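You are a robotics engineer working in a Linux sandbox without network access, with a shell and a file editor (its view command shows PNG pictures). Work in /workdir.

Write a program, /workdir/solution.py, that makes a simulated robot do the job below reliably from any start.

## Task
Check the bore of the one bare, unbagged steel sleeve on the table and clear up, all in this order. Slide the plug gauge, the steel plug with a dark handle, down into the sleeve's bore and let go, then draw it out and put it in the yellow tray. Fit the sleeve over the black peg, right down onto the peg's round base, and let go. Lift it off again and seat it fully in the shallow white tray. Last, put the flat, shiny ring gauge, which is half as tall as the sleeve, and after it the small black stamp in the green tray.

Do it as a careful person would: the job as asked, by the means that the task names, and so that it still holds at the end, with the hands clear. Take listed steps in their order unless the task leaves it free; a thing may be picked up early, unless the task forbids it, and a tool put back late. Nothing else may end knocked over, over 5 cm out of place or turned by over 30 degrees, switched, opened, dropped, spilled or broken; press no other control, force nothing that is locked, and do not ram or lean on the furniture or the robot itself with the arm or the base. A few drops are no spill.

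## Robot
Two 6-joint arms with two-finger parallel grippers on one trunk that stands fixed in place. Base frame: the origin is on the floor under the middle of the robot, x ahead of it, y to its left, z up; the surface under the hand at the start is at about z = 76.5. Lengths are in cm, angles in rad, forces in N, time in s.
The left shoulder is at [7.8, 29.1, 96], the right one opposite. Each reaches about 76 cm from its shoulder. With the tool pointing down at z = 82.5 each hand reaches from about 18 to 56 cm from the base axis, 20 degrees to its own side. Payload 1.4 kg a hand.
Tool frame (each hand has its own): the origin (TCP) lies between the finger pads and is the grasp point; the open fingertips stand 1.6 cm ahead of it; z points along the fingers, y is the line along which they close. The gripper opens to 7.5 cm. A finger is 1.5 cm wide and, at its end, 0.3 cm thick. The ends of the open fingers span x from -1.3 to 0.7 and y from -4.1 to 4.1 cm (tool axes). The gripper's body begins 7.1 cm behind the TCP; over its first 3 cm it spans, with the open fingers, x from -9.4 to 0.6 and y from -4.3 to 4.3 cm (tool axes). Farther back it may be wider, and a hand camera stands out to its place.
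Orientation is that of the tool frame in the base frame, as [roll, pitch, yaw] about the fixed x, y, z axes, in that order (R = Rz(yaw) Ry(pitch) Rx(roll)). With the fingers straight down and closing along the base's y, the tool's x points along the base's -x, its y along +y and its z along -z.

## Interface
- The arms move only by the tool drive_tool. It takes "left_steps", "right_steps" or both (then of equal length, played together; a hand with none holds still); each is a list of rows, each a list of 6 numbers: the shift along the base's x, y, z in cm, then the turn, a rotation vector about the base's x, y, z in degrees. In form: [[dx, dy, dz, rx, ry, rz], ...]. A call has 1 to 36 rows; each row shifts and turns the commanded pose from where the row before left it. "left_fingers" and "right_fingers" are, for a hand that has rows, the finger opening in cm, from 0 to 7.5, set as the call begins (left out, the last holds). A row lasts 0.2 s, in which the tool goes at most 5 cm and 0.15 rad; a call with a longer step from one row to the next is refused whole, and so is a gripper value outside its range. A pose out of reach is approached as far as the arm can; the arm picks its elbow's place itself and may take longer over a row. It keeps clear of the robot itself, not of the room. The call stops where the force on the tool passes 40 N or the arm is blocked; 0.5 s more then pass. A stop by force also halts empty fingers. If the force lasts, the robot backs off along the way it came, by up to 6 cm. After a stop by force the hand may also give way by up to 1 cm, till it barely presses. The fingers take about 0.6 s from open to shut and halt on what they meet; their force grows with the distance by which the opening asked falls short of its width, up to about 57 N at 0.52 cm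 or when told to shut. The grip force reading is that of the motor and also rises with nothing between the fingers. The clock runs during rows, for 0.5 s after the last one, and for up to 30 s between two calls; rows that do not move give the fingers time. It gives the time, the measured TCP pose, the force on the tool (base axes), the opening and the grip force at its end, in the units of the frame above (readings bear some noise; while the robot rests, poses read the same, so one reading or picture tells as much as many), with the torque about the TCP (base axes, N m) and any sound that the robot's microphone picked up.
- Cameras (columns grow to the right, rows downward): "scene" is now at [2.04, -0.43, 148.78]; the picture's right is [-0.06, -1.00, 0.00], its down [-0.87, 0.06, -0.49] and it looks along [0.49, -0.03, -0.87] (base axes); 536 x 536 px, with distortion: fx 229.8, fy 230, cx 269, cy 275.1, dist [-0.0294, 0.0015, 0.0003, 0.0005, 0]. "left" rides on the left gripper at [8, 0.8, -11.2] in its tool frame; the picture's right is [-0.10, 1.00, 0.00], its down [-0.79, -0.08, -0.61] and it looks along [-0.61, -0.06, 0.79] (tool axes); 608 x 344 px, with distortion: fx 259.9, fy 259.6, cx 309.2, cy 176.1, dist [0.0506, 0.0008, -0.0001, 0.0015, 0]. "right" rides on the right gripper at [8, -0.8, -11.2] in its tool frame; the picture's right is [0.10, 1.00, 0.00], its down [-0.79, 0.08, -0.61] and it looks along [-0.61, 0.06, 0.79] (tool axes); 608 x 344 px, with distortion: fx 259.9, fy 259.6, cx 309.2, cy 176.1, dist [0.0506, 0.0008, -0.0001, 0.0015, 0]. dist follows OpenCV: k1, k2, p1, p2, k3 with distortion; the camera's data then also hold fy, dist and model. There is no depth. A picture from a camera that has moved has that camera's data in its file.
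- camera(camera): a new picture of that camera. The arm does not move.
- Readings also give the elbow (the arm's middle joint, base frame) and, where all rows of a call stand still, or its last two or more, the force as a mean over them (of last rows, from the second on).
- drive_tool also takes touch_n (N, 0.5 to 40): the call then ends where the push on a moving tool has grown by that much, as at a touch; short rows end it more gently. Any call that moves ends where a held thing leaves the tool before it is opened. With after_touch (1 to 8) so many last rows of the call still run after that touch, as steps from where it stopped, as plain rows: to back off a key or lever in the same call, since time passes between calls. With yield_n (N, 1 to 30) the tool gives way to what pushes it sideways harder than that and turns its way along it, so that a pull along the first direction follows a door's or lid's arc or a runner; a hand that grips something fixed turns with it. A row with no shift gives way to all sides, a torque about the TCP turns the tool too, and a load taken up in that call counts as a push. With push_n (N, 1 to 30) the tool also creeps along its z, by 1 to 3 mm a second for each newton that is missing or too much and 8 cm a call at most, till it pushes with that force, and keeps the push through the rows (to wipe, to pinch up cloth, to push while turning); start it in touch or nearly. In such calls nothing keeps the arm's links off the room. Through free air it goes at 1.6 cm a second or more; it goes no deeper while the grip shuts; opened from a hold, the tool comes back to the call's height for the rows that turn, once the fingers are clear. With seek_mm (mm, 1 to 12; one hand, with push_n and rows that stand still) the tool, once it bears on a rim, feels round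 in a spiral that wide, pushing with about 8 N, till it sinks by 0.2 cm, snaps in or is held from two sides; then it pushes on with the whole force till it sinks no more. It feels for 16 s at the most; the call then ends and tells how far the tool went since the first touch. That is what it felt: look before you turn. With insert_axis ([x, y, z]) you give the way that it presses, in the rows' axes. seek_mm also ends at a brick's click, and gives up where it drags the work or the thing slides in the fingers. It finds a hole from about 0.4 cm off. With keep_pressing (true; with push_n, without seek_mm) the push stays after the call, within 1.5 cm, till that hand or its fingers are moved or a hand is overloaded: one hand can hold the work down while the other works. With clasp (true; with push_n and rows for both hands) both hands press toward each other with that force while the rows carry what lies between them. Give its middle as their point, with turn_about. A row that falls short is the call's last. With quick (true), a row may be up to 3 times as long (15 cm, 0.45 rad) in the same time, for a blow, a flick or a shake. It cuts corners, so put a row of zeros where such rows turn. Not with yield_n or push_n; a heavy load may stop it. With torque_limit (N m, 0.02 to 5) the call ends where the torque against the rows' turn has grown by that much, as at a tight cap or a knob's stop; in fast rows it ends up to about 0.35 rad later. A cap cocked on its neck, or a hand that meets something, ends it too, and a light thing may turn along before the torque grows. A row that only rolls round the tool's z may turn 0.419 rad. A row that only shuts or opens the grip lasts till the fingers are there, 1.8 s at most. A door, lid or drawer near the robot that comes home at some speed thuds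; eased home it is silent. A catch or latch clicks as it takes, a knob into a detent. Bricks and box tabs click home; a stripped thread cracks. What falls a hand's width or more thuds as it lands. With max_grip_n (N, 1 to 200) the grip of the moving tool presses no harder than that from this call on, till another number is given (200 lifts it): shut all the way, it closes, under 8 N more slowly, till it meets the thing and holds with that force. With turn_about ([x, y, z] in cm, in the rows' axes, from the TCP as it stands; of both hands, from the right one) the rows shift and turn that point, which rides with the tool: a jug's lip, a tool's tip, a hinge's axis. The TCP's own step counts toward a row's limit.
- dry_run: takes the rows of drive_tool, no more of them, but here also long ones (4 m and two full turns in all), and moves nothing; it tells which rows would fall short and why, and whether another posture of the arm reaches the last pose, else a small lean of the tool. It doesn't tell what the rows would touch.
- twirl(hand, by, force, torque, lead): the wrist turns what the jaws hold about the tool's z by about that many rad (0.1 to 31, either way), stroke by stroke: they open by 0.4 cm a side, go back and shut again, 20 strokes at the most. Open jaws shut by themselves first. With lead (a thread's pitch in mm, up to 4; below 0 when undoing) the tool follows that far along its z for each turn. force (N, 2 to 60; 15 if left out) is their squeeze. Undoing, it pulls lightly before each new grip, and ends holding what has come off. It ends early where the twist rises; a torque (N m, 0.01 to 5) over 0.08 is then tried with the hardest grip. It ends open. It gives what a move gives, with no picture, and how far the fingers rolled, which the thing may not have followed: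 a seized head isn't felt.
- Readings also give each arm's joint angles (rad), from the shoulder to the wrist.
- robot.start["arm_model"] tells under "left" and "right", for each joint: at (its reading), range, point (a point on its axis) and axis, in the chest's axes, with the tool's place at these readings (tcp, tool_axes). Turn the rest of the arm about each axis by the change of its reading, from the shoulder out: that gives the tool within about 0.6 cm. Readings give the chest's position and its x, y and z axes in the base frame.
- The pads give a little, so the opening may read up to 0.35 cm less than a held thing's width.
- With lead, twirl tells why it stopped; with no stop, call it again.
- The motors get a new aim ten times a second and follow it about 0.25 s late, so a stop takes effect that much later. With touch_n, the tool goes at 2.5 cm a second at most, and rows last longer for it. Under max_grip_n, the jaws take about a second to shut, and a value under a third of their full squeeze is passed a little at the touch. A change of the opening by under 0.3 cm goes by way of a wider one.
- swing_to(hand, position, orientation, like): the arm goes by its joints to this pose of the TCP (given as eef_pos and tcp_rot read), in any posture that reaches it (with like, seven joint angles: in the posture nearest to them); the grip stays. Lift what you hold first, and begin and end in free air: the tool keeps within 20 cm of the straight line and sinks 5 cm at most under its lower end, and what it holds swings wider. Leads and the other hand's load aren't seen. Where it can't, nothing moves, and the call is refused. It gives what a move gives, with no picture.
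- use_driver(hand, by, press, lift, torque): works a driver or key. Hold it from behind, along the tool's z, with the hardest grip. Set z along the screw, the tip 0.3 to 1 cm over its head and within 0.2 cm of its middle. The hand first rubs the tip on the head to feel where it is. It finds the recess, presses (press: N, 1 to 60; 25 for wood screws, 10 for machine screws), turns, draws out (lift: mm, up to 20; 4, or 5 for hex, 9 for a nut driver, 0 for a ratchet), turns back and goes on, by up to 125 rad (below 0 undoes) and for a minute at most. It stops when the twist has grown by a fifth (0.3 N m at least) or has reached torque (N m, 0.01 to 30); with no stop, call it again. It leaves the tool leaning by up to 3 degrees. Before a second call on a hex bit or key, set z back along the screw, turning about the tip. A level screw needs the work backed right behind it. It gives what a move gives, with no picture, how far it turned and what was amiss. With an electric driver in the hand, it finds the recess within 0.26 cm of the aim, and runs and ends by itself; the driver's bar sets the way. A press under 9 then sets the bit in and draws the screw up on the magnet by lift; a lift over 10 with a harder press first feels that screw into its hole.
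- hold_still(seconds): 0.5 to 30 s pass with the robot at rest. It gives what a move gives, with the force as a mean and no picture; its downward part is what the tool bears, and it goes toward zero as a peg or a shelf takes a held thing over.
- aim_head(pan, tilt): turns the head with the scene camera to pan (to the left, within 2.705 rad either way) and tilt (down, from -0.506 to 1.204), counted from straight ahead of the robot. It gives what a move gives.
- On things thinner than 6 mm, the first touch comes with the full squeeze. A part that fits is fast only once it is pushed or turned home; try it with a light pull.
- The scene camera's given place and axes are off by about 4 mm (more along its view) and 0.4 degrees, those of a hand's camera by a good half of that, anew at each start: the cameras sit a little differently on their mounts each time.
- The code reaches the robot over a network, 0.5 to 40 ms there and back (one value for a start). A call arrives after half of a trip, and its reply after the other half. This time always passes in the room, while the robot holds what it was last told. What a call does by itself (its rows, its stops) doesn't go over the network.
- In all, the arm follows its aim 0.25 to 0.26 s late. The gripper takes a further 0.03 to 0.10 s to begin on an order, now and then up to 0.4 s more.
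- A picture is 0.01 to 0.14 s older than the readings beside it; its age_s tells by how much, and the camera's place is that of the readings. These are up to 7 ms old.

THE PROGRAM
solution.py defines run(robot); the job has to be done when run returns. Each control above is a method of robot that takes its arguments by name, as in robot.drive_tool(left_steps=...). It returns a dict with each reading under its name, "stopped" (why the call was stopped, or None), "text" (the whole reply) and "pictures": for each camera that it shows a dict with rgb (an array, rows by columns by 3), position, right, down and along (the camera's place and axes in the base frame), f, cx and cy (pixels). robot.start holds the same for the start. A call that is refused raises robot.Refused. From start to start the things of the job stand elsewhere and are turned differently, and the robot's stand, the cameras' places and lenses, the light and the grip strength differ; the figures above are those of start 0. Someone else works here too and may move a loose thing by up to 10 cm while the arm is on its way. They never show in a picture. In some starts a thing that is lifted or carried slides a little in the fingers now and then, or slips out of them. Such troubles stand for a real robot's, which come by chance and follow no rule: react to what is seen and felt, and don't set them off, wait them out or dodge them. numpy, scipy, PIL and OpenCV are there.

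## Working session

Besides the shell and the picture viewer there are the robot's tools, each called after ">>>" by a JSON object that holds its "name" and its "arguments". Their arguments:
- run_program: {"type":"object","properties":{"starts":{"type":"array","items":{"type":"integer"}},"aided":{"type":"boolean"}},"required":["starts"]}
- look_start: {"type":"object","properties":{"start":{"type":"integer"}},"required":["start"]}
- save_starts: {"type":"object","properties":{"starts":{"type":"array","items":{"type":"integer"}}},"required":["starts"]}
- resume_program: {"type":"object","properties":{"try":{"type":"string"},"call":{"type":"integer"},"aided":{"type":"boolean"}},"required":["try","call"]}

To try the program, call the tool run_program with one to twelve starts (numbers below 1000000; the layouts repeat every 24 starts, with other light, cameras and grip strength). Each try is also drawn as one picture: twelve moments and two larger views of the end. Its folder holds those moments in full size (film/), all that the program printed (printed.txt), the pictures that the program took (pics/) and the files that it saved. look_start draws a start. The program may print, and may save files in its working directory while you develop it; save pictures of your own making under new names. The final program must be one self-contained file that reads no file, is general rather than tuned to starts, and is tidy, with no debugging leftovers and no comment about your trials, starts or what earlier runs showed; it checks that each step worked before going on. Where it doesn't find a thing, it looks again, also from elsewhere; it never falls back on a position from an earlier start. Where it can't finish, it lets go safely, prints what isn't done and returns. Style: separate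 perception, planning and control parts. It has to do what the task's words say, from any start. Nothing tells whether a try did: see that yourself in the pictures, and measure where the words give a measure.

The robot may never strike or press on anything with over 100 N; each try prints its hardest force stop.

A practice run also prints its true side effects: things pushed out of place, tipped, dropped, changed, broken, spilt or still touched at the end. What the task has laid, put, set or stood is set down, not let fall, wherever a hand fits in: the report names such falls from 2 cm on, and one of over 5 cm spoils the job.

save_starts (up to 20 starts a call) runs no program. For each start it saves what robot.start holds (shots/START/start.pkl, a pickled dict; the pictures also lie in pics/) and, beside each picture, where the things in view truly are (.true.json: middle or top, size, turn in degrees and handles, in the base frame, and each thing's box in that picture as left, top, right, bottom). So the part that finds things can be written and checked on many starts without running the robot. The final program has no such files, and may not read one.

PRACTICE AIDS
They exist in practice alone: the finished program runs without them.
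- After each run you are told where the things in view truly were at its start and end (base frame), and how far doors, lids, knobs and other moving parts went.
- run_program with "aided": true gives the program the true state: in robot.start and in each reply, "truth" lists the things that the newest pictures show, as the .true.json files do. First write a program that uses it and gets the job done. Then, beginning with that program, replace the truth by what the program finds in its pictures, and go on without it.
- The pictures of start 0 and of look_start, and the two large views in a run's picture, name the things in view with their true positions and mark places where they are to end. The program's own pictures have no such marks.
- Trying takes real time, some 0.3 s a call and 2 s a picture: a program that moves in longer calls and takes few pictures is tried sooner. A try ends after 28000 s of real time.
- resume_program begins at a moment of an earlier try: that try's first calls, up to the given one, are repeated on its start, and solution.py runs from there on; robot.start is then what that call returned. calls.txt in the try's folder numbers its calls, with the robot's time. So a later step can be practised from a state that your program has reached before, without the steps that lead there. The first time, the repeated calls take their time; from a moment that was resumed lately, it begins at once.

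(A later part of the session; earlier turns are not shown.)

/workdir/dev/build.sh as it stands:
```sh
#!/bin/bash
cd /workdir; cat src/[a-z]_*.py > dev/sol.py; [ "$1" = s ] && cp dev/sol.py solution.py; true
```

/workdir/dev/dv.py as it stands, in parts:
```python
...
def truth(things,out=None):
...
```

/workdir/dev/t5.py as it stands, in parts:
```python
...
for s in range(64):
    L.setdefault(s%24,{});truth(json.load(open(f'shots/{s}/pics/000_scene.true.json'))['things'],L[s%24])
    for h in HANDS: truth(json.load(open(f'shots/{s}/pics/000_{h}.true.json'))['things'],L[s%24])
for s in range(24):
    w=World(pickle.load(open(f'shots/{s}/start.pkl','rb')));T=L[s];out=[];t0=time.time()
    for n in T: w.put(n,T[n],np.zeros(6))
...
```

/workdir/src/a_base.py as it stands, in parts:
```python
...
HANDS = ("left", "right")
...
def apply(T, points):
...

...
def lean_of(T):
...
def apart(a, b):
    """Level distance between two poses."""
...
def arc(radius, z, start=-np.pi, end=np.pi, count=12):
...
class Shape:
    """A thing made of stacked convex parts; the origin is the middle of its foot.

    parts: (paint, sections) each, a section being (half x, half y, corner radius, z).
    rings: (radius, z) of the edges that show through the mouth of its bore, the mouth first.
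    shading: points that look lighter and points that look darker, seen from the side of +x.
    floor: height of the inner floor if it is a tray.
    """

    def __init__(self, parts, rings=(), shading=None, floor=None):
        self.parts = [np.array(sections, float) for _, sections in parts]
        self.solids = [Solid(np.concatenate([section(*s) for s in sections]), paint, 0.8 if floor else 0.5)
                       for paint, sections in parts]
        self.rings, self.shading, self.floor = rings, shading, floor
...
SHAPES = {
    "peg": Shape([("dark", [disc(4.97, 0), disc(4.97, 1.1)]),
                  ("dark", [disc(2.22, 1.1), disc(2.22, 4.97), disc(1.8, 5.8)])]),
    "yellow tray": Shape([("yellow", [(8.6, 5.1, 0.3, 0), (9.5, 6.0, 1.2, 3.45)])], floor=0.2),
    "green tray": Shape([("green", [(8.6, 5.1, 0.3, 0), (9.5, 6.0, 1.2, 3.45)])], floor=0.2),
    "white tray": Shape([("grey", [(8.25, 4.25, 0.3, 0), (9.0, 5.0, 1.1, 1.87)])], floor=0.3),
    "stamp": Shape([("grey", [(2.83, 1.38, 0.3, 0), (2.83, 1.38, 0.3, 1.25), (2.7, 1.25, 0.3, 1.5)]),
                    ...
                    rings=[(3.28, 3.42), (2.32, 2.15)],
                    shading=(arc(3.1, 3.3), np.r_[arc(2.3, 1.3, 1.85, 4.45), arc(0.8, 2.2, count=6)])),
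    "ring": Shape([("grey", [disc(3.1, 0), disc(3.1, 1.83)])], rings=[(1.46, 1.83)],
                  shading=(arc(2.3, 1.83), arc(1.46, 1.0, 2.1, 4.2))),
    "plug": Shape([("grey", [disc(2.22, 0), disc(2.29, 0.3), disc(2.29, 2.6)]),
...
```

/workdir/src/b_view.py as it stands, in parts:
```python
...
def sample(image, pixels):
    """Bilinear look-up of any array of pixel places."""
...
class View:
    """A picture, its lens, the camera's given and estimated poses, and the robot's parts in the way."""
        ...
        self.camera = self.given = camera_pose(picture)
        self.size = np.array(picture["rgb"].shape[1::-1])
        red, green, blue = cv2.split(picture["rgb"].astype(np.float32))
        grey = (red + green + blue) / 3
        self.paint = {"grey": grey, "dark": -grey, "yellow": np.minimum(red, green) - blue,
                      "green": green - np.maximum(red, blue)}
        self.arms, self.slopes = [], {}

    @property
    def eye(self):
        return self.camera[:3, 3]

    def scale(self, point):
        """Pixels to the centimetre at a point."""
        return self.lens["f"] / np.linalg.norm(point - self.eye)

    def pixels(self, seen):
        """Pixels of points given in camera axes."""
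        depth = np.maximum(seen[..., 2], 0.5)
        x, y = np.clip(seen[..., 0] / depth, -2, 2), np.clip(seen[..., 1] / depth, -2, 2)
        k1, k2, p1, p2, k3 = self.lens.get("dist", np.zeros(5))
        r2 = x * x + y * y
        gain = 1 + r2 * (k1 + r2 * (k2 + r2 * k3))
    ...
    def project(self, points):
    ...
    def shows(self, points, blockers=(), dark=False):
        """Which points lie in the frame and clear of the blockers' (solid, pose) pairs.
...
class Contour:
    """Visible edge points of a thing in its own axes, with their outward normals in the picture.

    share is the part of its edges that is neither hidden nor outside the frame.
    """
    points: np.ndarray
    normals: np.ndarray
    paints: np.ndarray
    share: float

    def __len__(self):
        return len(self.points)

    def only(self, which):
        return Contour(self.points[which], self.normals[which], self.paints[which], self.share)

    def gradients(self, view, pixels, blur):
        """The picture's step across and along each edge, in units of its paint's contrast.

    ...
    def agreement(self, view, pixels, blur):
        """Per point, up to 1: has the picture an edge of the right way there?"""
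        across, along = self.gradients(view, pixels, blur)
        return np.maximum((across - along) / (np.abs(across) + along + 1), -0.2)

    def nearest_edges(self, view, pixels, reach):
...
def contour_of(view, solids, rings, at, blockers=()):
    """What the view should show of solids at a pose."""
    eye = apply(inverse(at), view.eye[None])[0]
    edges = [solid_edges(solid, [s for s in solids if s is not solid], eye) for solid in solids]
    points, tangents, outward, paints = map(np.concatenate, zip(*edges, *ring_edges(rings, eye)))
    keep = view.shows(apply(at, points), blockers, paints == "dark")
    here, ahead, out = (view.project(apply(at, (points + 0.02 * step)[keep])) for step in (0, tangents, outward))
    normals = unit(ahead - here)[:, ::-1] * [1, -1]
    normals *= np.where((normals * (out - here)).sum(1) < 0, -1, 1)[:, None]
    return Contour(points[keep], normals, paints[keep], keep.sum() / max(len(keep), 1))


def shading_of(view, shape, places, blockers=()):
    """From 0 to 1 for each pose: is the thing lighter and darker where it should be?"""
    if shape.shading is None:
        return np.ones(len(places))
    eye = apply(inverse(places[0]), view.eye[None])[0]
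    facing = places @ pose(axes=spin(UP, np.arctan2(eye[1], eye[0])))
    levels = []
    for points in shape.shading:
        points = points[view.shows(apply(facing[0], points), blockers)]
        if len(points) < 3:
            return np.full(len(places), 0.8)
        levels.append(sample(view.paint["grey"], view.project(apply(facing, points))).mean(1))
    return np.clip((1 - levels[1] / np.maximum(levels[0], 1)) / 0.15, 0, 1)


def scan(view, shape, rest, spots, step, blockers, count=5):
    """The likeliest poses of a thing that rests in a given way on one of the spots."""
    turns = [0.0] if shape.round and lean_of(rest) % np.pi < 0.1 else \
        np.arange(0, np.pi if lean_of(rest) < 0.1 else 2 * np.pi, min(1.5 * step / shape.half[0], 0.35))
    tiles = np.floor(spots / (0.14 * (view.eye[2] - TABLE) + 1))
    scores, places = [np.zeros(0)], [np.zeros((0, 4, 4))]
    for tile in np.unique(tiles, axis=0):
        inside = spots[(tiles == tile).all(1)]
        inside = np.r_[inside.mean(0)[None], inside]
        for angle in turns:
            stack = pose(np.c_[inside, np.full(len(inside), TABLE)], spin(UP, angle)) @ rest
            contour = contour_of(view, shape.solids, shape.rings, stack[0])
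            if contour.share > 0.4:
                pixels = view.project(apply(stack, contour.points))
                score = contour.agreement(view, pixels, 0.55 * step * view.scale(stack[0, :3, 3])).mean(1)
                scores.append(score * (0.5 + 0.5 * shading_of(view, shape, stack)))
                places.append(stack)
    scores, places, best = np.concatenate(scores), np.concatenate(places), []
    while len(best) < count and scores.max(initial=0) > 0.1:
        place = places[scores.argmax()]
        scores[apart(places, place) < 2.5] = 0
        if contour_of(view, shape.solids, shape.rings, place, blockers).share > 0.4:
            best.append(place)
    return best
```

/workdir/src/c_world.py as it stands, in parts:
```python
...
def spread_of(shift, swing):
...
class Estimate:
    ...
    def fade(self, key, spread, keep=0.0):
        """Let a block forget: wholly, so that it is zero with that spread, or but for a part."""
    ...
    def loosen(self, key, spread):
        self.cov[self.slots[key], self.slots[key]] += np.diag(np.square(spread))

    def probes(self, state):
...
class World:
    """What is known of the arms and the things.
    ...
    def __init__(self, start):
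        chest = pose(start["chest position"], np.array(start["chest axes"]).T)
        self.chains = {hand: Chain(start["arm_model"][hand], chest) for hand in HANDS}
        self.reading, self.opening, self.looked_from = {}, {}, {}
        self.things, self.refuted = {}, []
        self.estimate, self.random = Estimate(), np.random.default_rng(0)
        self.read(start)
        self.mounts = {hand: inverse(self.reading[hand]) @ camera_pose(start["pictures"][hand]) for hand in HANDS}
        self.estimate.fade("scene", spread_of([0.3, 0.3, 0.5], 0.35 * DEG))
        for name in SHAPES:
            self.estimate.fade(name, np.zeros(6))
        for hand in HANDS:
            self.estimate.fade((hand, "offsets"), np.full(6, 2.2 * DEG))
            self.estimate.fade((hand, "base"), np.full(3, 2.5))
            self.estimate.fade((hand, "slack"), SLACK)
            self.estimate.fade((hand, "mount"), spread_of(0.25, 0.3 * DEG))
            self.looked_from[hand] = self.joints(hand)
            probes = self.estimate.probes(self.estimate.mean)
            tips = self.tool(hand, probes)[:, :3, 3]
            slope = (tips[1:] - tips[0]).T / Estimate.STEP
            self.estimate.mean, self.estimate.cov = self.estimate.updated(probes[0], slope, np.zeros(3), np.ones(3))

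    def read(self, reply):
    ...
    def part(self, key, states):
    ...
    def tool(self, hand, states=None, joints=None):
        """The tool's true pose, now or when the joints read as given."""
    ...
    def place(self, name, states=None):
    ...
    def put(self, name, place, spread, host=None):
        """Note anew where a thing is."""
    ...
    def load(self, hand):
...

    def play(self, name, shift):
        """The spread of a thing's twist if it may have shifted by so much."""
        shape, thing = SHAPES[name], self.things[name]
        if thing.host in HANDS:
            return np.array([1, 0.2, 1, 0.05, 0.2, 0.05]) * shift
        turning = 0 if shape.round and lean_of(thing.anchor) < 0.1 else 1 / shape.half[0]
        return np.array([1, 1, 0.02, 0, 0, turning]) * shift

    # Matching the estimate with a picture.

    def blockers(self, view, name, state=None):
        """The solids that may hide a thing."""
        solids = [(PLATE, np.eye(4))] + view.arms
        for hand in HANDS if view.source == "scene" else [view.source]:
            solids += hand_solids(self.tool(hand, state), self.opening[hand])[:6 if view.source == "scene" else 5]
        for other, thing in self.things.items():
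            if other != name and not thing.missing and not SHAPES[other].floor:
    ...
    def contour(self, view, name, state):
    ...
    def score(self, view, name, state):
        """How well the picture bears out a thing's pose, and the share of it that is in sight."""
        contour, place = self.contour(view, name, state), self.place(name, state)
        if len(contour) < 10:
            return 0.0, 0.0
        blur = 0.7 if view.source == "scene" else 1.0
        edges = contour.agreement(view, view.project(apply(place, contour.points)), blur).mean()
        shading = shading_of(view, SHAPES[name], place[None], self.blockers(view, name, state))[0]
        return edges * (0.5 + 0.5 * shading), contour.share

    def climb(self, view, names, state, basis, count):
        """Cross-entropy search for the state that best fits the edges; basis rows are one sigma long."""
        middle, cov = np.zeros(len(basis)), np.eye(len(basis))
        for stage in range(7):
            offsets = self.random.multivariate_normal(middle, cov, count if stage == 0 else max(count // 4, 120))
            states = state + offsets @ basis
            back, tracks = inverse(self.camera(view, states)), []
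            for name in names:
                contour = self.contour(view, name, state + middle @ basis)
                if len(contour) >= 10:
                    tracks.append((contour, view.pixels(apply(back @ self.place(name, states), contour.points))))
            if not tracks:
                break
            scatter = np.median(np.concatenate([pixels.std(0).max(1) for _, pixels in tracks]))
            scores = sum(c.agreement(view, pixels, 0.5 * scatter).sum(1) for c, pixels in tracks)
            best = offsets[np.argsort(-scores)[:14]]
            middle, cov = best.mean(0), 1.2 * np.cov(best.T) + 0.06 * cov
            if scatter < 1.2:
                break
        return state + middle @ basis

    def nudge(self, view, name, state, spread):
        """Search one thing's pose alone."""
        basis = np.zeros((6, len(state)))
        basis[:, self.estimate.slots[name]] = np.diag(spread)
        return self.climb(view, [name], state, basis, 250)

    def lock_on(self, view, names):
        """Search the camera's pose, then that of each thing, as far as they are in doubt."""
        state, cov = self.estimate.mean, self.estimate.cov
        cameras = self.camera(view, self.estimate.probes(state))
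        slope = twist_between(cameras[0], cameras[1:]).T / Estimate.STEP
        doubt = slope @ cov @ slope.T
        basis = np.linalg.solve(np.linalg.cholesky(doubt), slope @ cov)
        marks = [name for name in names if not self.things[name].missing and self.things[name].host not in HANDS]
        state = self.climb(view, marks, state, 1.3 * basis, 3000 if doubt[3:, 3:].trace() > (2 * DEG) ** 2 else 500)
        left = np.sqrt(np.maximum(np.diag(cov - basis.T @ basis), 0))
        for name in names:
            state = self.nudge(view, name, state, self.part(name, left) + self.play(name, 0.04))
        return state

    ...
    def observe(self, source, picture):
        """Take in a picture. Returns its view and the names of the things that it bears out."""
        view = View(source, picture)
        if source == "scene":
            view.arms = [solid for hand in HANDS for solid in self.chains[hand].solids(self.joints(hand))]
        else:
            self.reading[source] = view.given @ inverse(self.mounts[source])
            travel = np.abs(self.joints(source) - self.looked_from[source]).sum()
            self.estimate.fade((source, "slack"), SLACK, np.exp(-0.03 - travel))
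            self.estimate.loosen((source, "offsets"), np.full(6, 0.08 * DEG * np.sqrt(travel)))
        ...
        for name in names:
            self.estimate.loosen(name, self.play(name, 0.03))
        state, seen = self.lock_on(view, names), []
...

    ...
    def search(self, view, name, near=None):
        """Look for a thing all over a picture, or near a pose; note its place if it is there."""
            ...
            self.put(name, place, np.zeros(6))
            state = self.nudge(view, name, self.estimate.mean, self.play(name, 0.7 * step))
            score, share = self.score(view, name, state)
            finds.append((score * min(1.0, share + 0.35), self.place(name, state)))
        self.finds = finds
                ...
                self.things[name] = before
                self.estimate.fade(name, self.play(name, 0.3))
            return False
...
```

View /workdir/view/a.png

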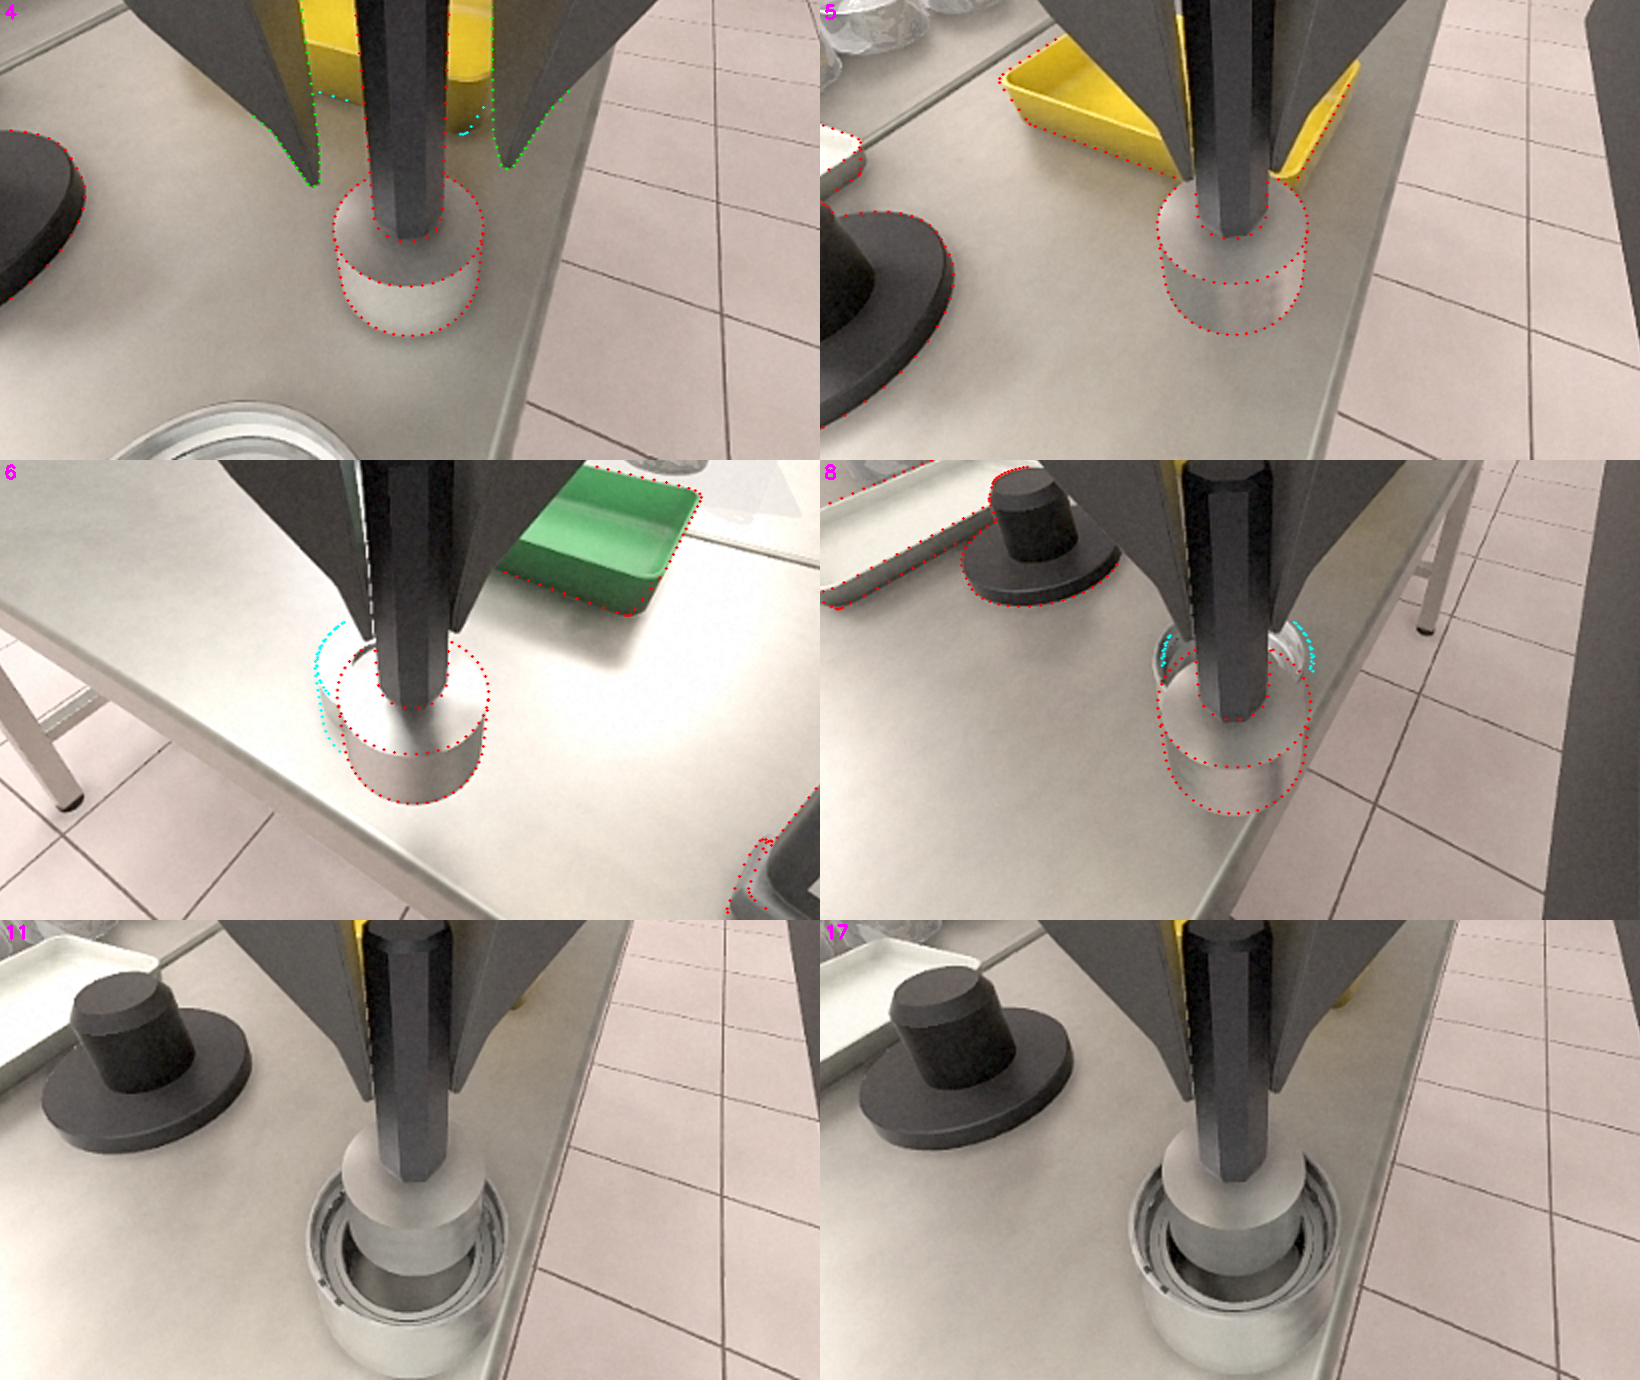

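```bash
cd /workdir; python3 - <<'E'
s=open('src/a_base.py').read()
s=s.replace("    shading: points that look lighter and points that look darker, seen from the side of +x.","    shading: points that look light, then sets of points that look darker, seen from the side of +x.")
s=s.replace("shading=(arc(3.1, 3.3), np.r_[arc(2.3, 1.3, 1.85, 4.45), arc(0.8, 2.2, count=6)])),","shading=(arc(3.1, 3.3), arc(2.3, 1.3, 1.85, 4.45), arc(0.8, 2.2))),")
s=s.replace("shading=(arc(2.3, 1.83), arc(1.46, 1.0, 2.1, 4.2))),","shading=(arc(2.3, 1.83, count=20), arc(1.46, 1.0, 2.3, 4.0))),")
open('src/a_base.py','w').write(s)

s=open('src/b_view.py').read()
s=s.replace('''    share is the part of its edges that is neither hidden nor outside the frame.
    """''','''    The weights give each paint the same say; they would add up to 1 if nothing were hidden.
    """''')
s=s.replace('''    share: float

''','''    weights: np.ndarray

''')
s=s.replace('''    def only(self, which):
        return Contour(self.points[which], self.normals[which], self.paints[which], self.share)
''','''    @property
    def share(self):
        return self.weights.sum()

    def only(self, which):
        return Contour(self.points[which], self.normals[which], self.paints[which], self.weights[which])
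''')
s=s.replace('''        """Per point, up to 1: has the picture an edge of the right way there?"""
        across, along = self.gradients(view, pixels, blur)
        return np.maximum((across - along) / (np.abs(across) + along + 1), -0.2)
''','''        """Up to 1: how far the picture has edges of the right way at these pixels."""
        across, along = self.gradients(view, pixels, blur)
        return np.maximum((across - along) / (np.abs(across) + along + 1), -0.2) @ self.weights / self.share
''')
s=s.replace('''    return Contour(points[keep], normals, paints[keep], keep.sum() / max(len(keep), 1))
''','''    _, kind, counts = np.unique(paints, return_inverse=True, return_counts=True)
    return Contour(points[keep], normals, paints[keep], 1 / (len(counts) * counts[kind[keep]]))
''')
a=s.index("    levels = []\n");b=s.index("def scan(")
s=s[:a]+'''    levels = []
    for points in shape.shading:
        points = points[view.shows(apply(facing[0], points), blockers)]
        if len(points) < 3:
            return np.full(len(places), 0.7)
        levels.append(sample(view.paint["grey"], view.project(apply(facing, points))))
    light = levels[0].mean(1) - (2.0 * levels[0].std(1) if len(shape.rings) == 1 else 0)
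    dark = np.max([level.mean(1) for level in levels[1:]], axis=0)
    return np.clip((1 - dark / np.maximum(light, 1)) / 0.15, 0, 1)


'''+s[b:]
s=s.replace("0.55 * step * view.scale(stack[0, :3, 3])).mean(1)","0.55 * step * view.scale(stack[0, :3, 3]))")
open('src/b_view.py','w').write(s)

s=open('src/c_world.py').read()
s=s.replace('''        self.cov[self.slots[key], self.slots[key]] += np.diag(np.square(spread))
''','''        """Add doubt: a spread for each number, or rows that each are one sigma of a joint change."""
        changes = np.diag(spread) if np.ndim(spread) == 1 else spread
        self.cov[self.slots[key], self.slots[key]] += changes.T @ changes
''')
a=s.index("    def play(self");b=s.index("    # Matching the estimate")
s=s[:a]+'''    def play(self, name, shift):
        """The ways in which a thing may have moved by about so much, as rows of twists.

        In the fingers it mostly slides down, and it may swing about the line between the pads.
        """
        shape, thing = SHAPES[name], self.things[name]
        if thing.host in HANDS:
            down, swing = -self.tool(thing.host)[2, :3], np.array([0, 0.06, 0])
            return shift * np.r_[[np.r_[down, 0, 0, 0], np.r_[np.cross(swing, thing.anchor[:3, 3]), swing]],
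                                 np.diag(spread_of(0.15, 0.02))]
        turning = 0 if shape.round and lean_of(thing.anchor) < 0.1 else 1 / shape.half[0]
        return shift * np.diag([1, 1, 0.02, 0, 0, turning])

'''+s[b:]
s=s.replace("edges = contour.agreement(view, view.project(apply(place, contour.points)), blur).mean()","edges = contour.agreement(view, view.project(apply(place, contour.points)), blur)")
s=s.replace("scores = sum(c.agreement(view, pixels, 0.5 * scatter).sum(1) for c, pixels in tracks)","scores = sum(len(c) * c.agreement(view, pixels, 0.5 * scatter) for c, pixels in tracks)")
s=s.replace('''    def nudge(self, view, name, state, spread):
        """Search one thing's pose alone."""
        basis = np.zeros((6, len(state)))
        basis[:, self.estimate.slots[name]] = np.diag(spread)
        return self.climb(view, [name], state, basis, 250)
''','''    def nudge(self, view, name, state, cov):
        """Search one thing's pose alone."""
        sizes, ways = np.linalg.eigh(cov)
        basis = np.zeros((6, len(state)))
        basis[:, self.estimate.slots[name]] = (ways * np.sqrt(np.maximum(sizes, 0))).T
        return self.climb(view, [name], state, basis, 600 if self.things[name].host in HANDS else 250)
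''')
s=s.replace('''        left = np.sqrt(np.maximum(np.diag(cov - basis.T @ basis), 0))
        for name in names:
            state = self.nudge(view, name, state, self.part(name, left) + self.play(name, 0.04))
''','''        for name in names:
            slot = self.estimate.slots[name]
            state = self.nudge(view, name, state, 2 * (cov - basis.T @ basis)[slot, slot])
''')
s=s.replace("            self.estimate.loosen(name, self.play(name, 0.03))","            self.estimate.loosen(name, self.play(name, 0.2 + min(travel, 0.4) if name == self.load(source) else 0.03))")
s=s.replace('''        view = View(source, picture)
''','''        view, travel = View(source, picture), 0.0
''')
s=s.replace("state = self.nudge(view, name, self.estimate.mean, self.play(name, 0.7 * step))","state = self.nudge(view, name, self.estimate.mean, self.play(name, 0.7 * step) ** 2)")
s=s.replace("finds.append((score * min(1.0, share + 0.35), self.place(name, state)))","finds.append((score * min(1.0, share + 0.15), self.place(name, state)))")
s=s.replace("self.estimate.fade(name, self.play(name, 0.3))","self.estimate.fade(name, np.zeros(6))\n                self.estimate.loosen(name, self.play(name, 0.3))")
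open('src/c_world.py','w').write(s)
E
dev/build.sh; cat > dev/sc5.py <<'E'
from dv import *
R={}
for s in range(int(sys.argv[1]),64,2):
    d=pickle.load(open(f'shots/{s}/start.pkl','rb'));T=truth(json.load(open(f'shots/{s}/pics/000_scene.true.json'))['things'])
    for h in HANDS: truth(json.load(open(f'shots/{s}/pics/000_{h}.true.json'))['things'],T)
    w=World(d);v,_=w.observe('scene',d['pictures']['scene'])
    for n in SHAPES:
        w.finds=[];w.search(v,n);F=w.finds;w.things.pop(n,None);tr=None
        if n in T:
            w.put(n,T[n],np.zeros(6));tr=w.score(v,n,None)[1];w.things.pop(n)
        R[s,n]=([(f[0],f[1],min([(apart(f[1],T[k])-(0 if k==n or not SHAPES[k].floor else 5),k) for k in T])) for f in F],T.get(n),tr)
        if SHAPES[n].floor and n in T and n!='white tray': w.put(n,T[n],np.zeros(6))
pickle.dump(R,open(f'dev/sc5_{sys.argv[1]}.pkl','wb'))
E
cat > dev/sc6.py <<'E'
from dv import *
R={}
for k in(0,1): R.update(pickle.load(open(f'dev/sc5_{k}.pkl','rb')))
for n in SHAPES:
    tp=[];fp={}
    for (s,m),(F,T,share) in R.items():
        if m!=n: continue
        if T is not None and share>.8: tp.append((round(float(max([f[0] for f in F if apart(f[1],T)<2],default=0)),2),s))
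        for sc,P,(d,k) in F:
            if T is None or apart(P,T)>(8 if SHAPES[n].floor else 2): fp.setdefault(k if d<5 else 'other',[]).append((round(float(sc),2),s,P[:2,3].round().astype(int).tolist()))
    tp.sort();print(n,len(tp),'true low',tp[:5],'median',tp[len(tp)//2][0]);print('    false',{k:sorted(v)[::-1][:2] for k,v in fp.items() if max(v)[0]>.22})
E
export OMP_NUM_THREADS=1; time (python3 dev/sc5.py 0 & python3 dev/sc5.py 1; wait); python3 dev/sc6.py
```

```text
peg 54 true low [(0.46, 4), (0.46, 40), (0.47, 31), (0.48, 63), (0.5, 11)] median 0.6
    false {'other': [(0.61, 54, [51, -7]), (0.58, 2, [51, -8])], 'sleeve': [(0.32, 7, [38, -6]), (0.27, 4, [36, 3])], 'peg': [(0.24, 53, [44, -9]), (0.23, 49, [44, -8])], 'stamp': [(0.27, 58, [50, 7]), (0.26, 10, [50, 8])]}
yellow tray 33 true low [(0.53, 27), (0.54, 1), (0.56, 49), (0.56, 51), (0.58, 25)] median 0.6
    false {'other': [(0.58, 22, [56, 20]), (0.57, 57, [59, -24])]}
green tray 4 true low [(0.6, 6), (0.63, 50), (0.63, 54), (0.66, 2)] median 0.63
    false {'other': [(0.44, 15, [59, 19]), (0.44, 15, [59, 19])], 'ring': [(0.24, 4, [36, 27]), (0.23, 4, [36, 31])]}
white tray 33 true low [(0.61, 46), (0.63, 9), (0.63, 31), (0.63, 44), (0.63, 56)] median 0.65
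    false {'other': [(0.67, 60, [58, -12]), (0.67, 2, [62, -7])], 'ring': [(0.51, 10, [35, 32]), (0.47, 10, [35, 29])], 'stamp': [(0.4, 9, [40, 9]), (0.34, 26, [35, 1])], 'peg': [(0.34, 62, [43, -8]), (0.32, 32, [48, 28])], 'sleeve': [(0.43, 59, [40, -1]), (0.37, 11, [40, -3])]}
stamp 39 true low [(0.49, 0), (0.5, 42), (0.52, 24), (0.53, 45), (0.54, 8)] median 0.58
    false {'other': [(0.41, 6, [53, -24]), (0.4, 60, [49, -25])], 'sleeve': [(0.37, 39, [44, 5]), (0.37, 23, [30, -5])], 'stamp': [(0.43, 24, [35, 13]), (0.43, 4, [41, 15])], 'plug': [(0.47, 36, [47, -24]), (0.45, 60, [47, -24])], 'white tray': [(0.34, 14, [55, 1]), (0.34, 10, [61, 2])], 'peg': [(0.32, 34, [48, -4]), (0.3, 57, [53, -8])], 'green tray': [(0.33, 63, [63, 14]), (0.25, 13, [47, 11])]}
sleeve 63 true low [(0.31, 26), (0.35, 56), (0.35, 59), (0.36, 46), (0.37, 33)] median 0.47
    false {'peg': [(0.39, 39, [56, -3]), (0.38, 26, [51, -8])], 'other': [(0.42, 53, [70, 6]), (0.41, 52, [75, 11])], 'ring': [(0.59, 50, [37, 29]), (0.55, 5, [31, 32])], 'sleeve': [(0.32, 11, [40, -2]), (0.3, 63, [39, 4])], 'stamp': [(0.41, 62, [28, 11]), (0.4, 47, [28, 8])], 'white tray': [(0.28, 52, [69, -8]), (0.28, 1, [64, -13])]}
ring 11 true low [(0.0, 54), (0.64, 48), (0.65, 43), (0.66, 29), (0.67, 53)] median 0.68
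    false {'sleeve': [(0.31, 21, [38, 2]), (0.29, 50, [40, -10])], 'peg': [(0.29, 26, [50, -8]), (0.28, 53, [44, -9])], 'other': [(0.32, 53, [42, 23]), (0.28, 22, [71, 50])], 'ring': [(0.62, 54, [34, 24]), (0.27, 25, [35, 36])], 'stamp': [(0.27, 36, [31, 11]), (0.26, 60, [31, 11])]}
plug 56 true low [(0.33, 11), (0.34, 10), (0.34, 26), (0.35, 25), (0.35, 35)] median 0.41
    false {'stamp': [(0.43, 54, [32, 1]), (0.42, 54, [34, 2])], 'other': [(0.32, 41, [35, 17]), (0.29, 46, [44, -19])], 'ring': [(0.32, 48, [35, 33]), (0.28, 53, [30, 31])], 'plug': [(0.29, 54, [46, -20]), (0.28, 18, [47, -22])]}
real	6m5.675s
user	11m42.168s
sys	0m2.495s
```

```bash
cd /workdir; ls; wc -l src/*; cat src/a_base.py
```

```text
dev
pics
runs
shots
solution.py
src
start0
view
  282 src/a_base.py
  217 src/b_view.py
  315 src/c_world.py
  162 src/d_plan.py
  105 src/e_control.py
  179 src/f_job.py
   69 src/z_dev.py
 1329 total
"""Check a steel sleeve's bore with plug gauge and peg, then clear the bench.

Lengths are in cm and angles in rad. A pose is a 4 x 4 matrix in the base frame.
The file has five parts: geometry, perception, planning, control and the job itself.
"""
from dataclasses import dataclass

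import cv2
import numpy as np
from scipy.spatial import ConvexHull
from scipy.spatial.transform import Rotation

TABLE = 76.5
UP = np.array([0.0, 0.0, 1.0])
DEG = np.pi / 180
OPEN = 7.5
HANDS = ("left", "right")


class Trouble(Exception):
    """A step did not work out; it may be tried again."""


# ======================================================================================
# Geometry
# ======================================================================================

def unit(v):
    return v / np.maximum(np.linalg.norm(v, axis=-1, keepdims=True), 1e-12)


def turn(rotvec):
    rotvec = np.asarray(rotvec, float)
    return Rotation.from_rotvec(rotvec.reshape(-1, 3)).as_matrix().reshape(rotvec.shape + (3,))


def spin(axis, angles):
    return turn(np.multiply.outer(angles, axis))


def rotvec_of(matrix):
    return Rotation.from_matrix(matrix.reshape(-1, 3, 3)).as_rotvec().reshape(matrix.shape[:-1])


def angle_about(u, v, axis):
    return np.arctan2(np.cross(u, v) @ axis, (u * v).sum(-1) - (u @ axis) * (v @ axis))


def wrap(angle):
    return (angle + np.pi) % (2 * np.pi) - np.pi


def pose(place=(0, 0, 0), axes=np.eye(3)):
    """One pose, or a stack of them."""
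    place, axes = np.asarray(place, float), np.asarray(axes, float)
    out = np.zeros(np.broadcast_shapes(place.shape[:-1], axes.shape[:-2]) + (4, 4))
    out[..., :3, :3], out[..., :3, 3], out[..., 3, 3] = axes, place, 1
    return out


def inverse(T):
    back = np.swapaxes(T[..., :3, :3], -1, -2)
    return pose(-(back @ T[..., :3, 3:])[..., 0], back)


def apply(T, points):
    return points @ np.swapaxes(T[..., :3, :3], -1, -2) + T[..., None, :3, 3]


def nudged(T, twist):
    """T shifted by twist[:3] and turned about its own origin by twist[3:]."""
    twist = np.asarray(twist, float)
    return pose(T[..., :3, 3] + twist[..., :3], turn(twist[..., 3:]) @ T[..., :3, :3])


def twist_between(start, end):
    swing = rotvec_of(end[..., :3, :3] @ np.swapaxes(start[..., :3, :3], -1, -2))
    return np.concatenate([end[..., :3, 3] - start[..., :3, 3], swing], -1)


def raised(T, height):
    return pose(T[..., :3, 3] + np.multiply.outer(height, UP), T[..., :3, :3])


def standing(x, y, yaw=0.0, z=TABLE):
    return pose([x, y, z], spin(UP, yaw))


def lean_of(T):
    return np.arccos(np.clip(T[..., 2, 2], -1, 1))


def uprighted(T):
    """T turned the shortest way till its z points up."""
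    return pose(T[:3, 3], turn(unit(np.cross(T[:3, 2], UP)) * lean_of(T)) @ T[:3, :3])


def apart(a, b):
    """Level distance between two poses."""
    return np.linalg.norm(a[..., :2, 3] - b[..., :2, 3], axis=-1)


def box(xs, ys, zs):
    return np.array([[x, y, z] for x in xs for y in ys for z in zs], float)


def arc(radius, z, start=-np.pi, end=np.pi, count=12):
    a = start + (end - start) * (np.arange(count) + 0.5) / count
    return np.c_[radius * np.cos(a), radius * np.sin(a), np.full(count, z)]


def section(half_x, half_y, corner, z):
    """Outline of a level rectangle with round corners, a circle if all three sizes agree."""
    count = 13 if corner > 1.4 else 5
    rim = []
    for k, (sx, sy) in enumerate([(1, 1), (-1, 1), (-1, -1), (1, -1)]):
        a = (k + np.linspace(0, 1, count)) * np.pi / 2
        rim.append(np.c_[sx * (half_x - corner) + corner * np.cos(a),
                         sy * (half_y - corner) + corner * np.sin(a), np.full(count, z)])
    return np.concatenate(rim)


def disc(radius, z):
    return radius, radius, radius, z


class Solid:
    """A convex solid with sample points along its edges."""

    def __init__(self, corners, paint=None, spacing=0.5):
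        corners = np.unique(np.round(corners, 6), axis=0)
        hull = ConvexHull(corners)
        self.corners, self.paint = corners, paint
        self.faces = np.unique(np.round(hull.equations, 5), axis=0)
        rows = []
        for face, (triangle, others) in enumerate(zip(hull.simplices, hull.neighbors)):
            for k, other in enumerate(others):
                one, two = hull.equations[face, :3], hull.equations[other, :3]
                if other < face or one @ two > 0.99999:
                    continue
                a, b = corners[np.delete(triangle, k)]
                count = max(1, round(np.linalg.norm(b - a) / spacing))
                rows += [[a + (b - a) * (i + 0.5) / count, unit(b - a), one, two] for i in range(count)]
        self.points, self.tangents, self.side_a, self.side_b = np.array(rows).transpose(1, 0, 2)
        self.sharp = (self.side_a * self.side_b).sum(1) < np.cos(50 * DEG)

    def span(self, eye, points, grow):
        """Where the rays from eye (0) through points (1) enter and leave the grown solid."""
        height = self.faces[:, :3] @ eye + self.faces[:, 3] - grow
        slope = (points - eye) @ self.faces[:, :3].T
        at = -height / np.where(np.abs(slope) < 1e-9, 1e-9, slope)
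        return np.where(slope < 0, at, 0).max(1), np.where(slope >= 0, at, np.inf).min(1)

    def gap(self, points):
        return (points @ self.faces[:, :3].T + self.faces[:, 3]).max(-1)


class Shape:
    """A thing made of stacked convex parts; the origin is the middle of its foot.

    parts: (paint, sections) each, a section being (half x, half y, corner radius, z).
    rings: (radius, z) of the edges that show through the mouth of its bore, the mouth first.
    shading: points that look light, then sets of points that look darker, seen from the side of +x.
    floor: height of the inner floor if it is a tray.
    """

    def __init__(self, parts, rings=(), shading=None, floor=None):
        self.parts = [np.array(sections, float) for _, sections in parts]
        self.solids = [Solid(np.concatenate([section(*s) for s in sections]), paint, 0.8 if floor else 0.5)
                       for paint, sections in parts]
        self.rings, self.shading, self.floor = rings, shading, floor
        sections = np.concatenate(self.parts)
        self.half, self.height = sections[:, :2].max(0), sections[:, 3].max()
        self.round = self.half[0] == self.half[1]
        self.hull = np.concatenate([section(*s)[::2] for s in sections])

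    def gap(self, points):
        """About how far points in its own axes are from it; of a tray, from its wall."""
        x, y, z = np.moveaxis(points, -1, 0)
        gaps = []
        for sections in self.parts:
            half_x, half_y, corner = (np.interp(z, sections[:, 3], sections[:, k]) for k in range(3))
            dx, dy = np.abs(x) - half_x + corner, np.abs(y) - half_y + corner
            side = np.hypot(np.maximum(dx, 0), np.maximum(dy, 0)) + np.minimum(np.maximum(dx, dy), 0) - corner
            side = np.abs(side + 0.1) - 0.1 if self.floor else side
            gaps.append(np.maximum(side, np.maximum(z - sections[-1, 3], sections[0, 3] - z)))
        return np.min(gaps, axis=0)


SHAPES = {
    "peg": Shape([("dark", [disc(4.97, 0), disc(4.97, 1.1)]),
                  ("dark", [disc(2.22, 1.1), disc(2.22, 4.97), disc(1.8, 5.8)])]),
    "yellow tray": Shape([("yellow", [(8.6, 5.1, 0.3, 0), (9.5, 6.0, 1.2, 3.45)])], floor=0.2),
    "green tray": Shape([("green", [(8.6, 5.1, 0.3, 0), (9.5, 6.0, 1.2, 3.45)])], floor=0.2),
    "white tray": Shape([("grey", [(8.25, 4.25, 0.3, 0), (9.0, 5.0, 1.1, 1.87)])], floor=0.3),
    "stamp": Shape([("grey", [(2.83, 1.38, 0.3, 0), (2.83, 1.38, 0.3, 1.25), (2.7, 1.25, 0.3, 1.5)]),
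                    ("dark", [(2.64, 1.2, 0.74, 1.5), (2.64, 1.2, 0.74, 6.3), (2.2, 0.76, 0.3, 6.78)])]),
    "sleeve": Shape([("grey", [disc(3.38, 0), disc(3.38, 3.3), disc(3.28, 3.42)])],
                    rings=[(3.28, 3.42), (2.32, 2.15)],
                    shading=(arc(3.1, 3.3), arc(2.3, 1.3, 1.85, 4.45), arc(0.8, 2.2))),
    "ring": Shape([("grey", [disc(3.1, 0), disc(3.1, 1.83)])], rings=[(1.46, 1.83)],
                  shading=(arc(2.3, 1.83, count=20), arc(1.46, 1.0, 2.3, 4.0))),
    "plug": Shape([("grey", [disc(2.22, 0), disc(2.29, 0.3), disc(2.29, 2.6)]),
                   ("dark", [disc(1.05, 2.9), disc(1.05, 10.85)])],
                  shading=(arc(1.75, 2.6, -2.0, 2.0), box([0], [0], np.linspace(5, 10, 8)))),
}

# One finger in tool axes, with y counted outward from its pad.
FINGER_WAIST = np.array([[0.5, 0, -1.0], [0.5, 0.75, -1.0], [-3.1, 0.1, -1.0], [-3.1, 0.75, -1.0]])
FINGER_TIP = np.r_[FINGER_WAIST, box((-0.7, 0.5), (0, 0.28), [1.6])]
FINGER_ROOT = np.r_[FINGER_WAIST, box((-7.3, 0.5), [2.5], [-5.3]), box((-9.1, 0.5), (0, 2.6), [-7.1])]
FINGERS = {side: [Solid(part * [1, side, 1], "dark", 0.3) for part in (FINGER_TIP, FINGER_ROOT)] for side in (-1, 1)}
PALM = Solid(box((-9.4, 0.6), (-5.2, 5.2), (-12.0, -6.3)), spacing=1.0)
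LENS = Solid(box((6.3, 10.0), (-2.3, 2.3), (-13.2, -9.7)), spacing=1.0)
PLATE = Solid(box((-7.0, 16.5), (-40.5, 40.5), (86.5, 89.5)), spacing=99)


def hand_solids(tool, opening):
    """The gripper and its camera as (solid, pose) pairs."""
    fingers = [(solid, tool @ pose([0, side * opening / 2, 0])) for side in FINGERS for solid in FINGERS[side]]
    return fingers + [(PALM, tool), (LENS, tool)]


class Chain:
    """Kinematics of one arm: yaw, three parallel pitch joints, wrist yaw and roll."""

    def __init__(self, model, chest):
        ranges = np.array(model["range"])
        moving = ranges[:, 1] > ranges[:, 0]
        self.ranges, self.rest = ranges[moving], np.array(model["at"])[moving]
        self.points = apply(chest, np.array(model["point"])[moving])
        self.axes = unit(np.array(model["axis"])[moving] @ chest[:3, :3].T)
        self.tool = chest @ pose(model["tcp"], Rotation.from_matrix(np.array(model["tool_axes"]).T).as_matrix())
        self.wrist = self.points[4] + self.axes[4] * ((self.points[5] - self.points[4]) @ self.axes[4])
        self.foot = self.points[0]

    def links(self, joints):
        """How each link has moved from the model's posture."""
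        moves = [np.eye(4)]
        for k, (point, axis) in enumerate(zip(self.points, self.axes)):
            R = spin(axis, joints[..., k] - self.rest[k])
            moves.append(moves[-1] @ pose(point - R @ point, R))
        return moves[1:]

    def tool_at(self, joints):
        return self.links(joints)[-1] @ self.tool

    def solve(self, tools):
        """Joint angles for tool poses, and the length that the arm has to spare there."""
        P, A = self.points, self.axes
        moved = tools.reshape(-1, 4, 4) @ inverse(self.tool)
        wrist = apply(moved, self.wrist[None])[:, 0]
        swing = angle_about(self.wrist - P[0], wrist - P[0], A[0])
        back = spin(A[0], -swing)
        rest, wrist = back @ moved[:, :3, :3], P[0] + (back @ (wrist - P[0])[..., None])[..., 0]
        roll_axis = rest @ A[5]
        sense = np.sign(np.cross(A[4], A[5]) @ A[1])
        yaw = sense * (np.arcsin(np.clip(roll_axis @ A[1], -1, 1)) - np.arcsin(A[5] @ A[1]))
        pitch = angle_about(spin(A[4], yaw) @ A[5], roll_axis, A[1])
        roll = rotvec_of(np.swapaxes(spin(A[1], pitch) @ spin(A[4], yaw), 1, 2) @ rest) @ A[5]
        span = wrist + spin(A[1], pitch) @ (P[3] - self.wrist) - P[1]
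        upper, fore = P[2] - P[1], P[3] - P[2]
        a, b, c = np.linalg.norm(upper), np.linalg.norm(fore), np.linalg.norm(span, axis=1)
        bend = angle_about(upper, fore, A[2])
        elbow = np.sign(bend) * np.arccos(np.clip((c * c - a * a - b * b) / (2 * a * b), -1, 1)) - bend
        shoulder = angle_about(upper + spin(A[2], elbow) @ fore, span, A[1])
        joints = self.rest + np.c_[swing, shoulder, elbow, pitch - shoulder - elbow, yaw, roll]
        middle, stack = self.ranges.mean(1), tools.shape[:-2]
        return (middle + wrap(joints - middle)).reshape(stack + (6,)), (a + b - c).reshape(stack)

    def room(self, joints):
        """The least angle to a joint's limit."""
        return np.minimum(joints - self.ranges[:, 0], self.ranges[:, 1] - joints).min(-1)

    def solids(self, joints):
        """Rough boxes round the links, for what they hide from a camera."""
        links = self.links(joints)
        ends = [apply(links[k], self.points[k][None])[0] for k in (0, 2, 3, 4)]
        ends.append(apply(links[5] @ self.tool, np.array([[-4.3, 0, -8.0]]))[0])
        across = links[0][:3, :3] @ self.axes[1]
        cube = box(*[(-3.6, 3.6)] * 3) @ np.array([across, np.cross(UP, across), UP])
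        return [(Solid(np.r_[a + cube, b + cube], spacing=99), np.eye(4)) for a, b in zip(ends, ends[1:])]
```

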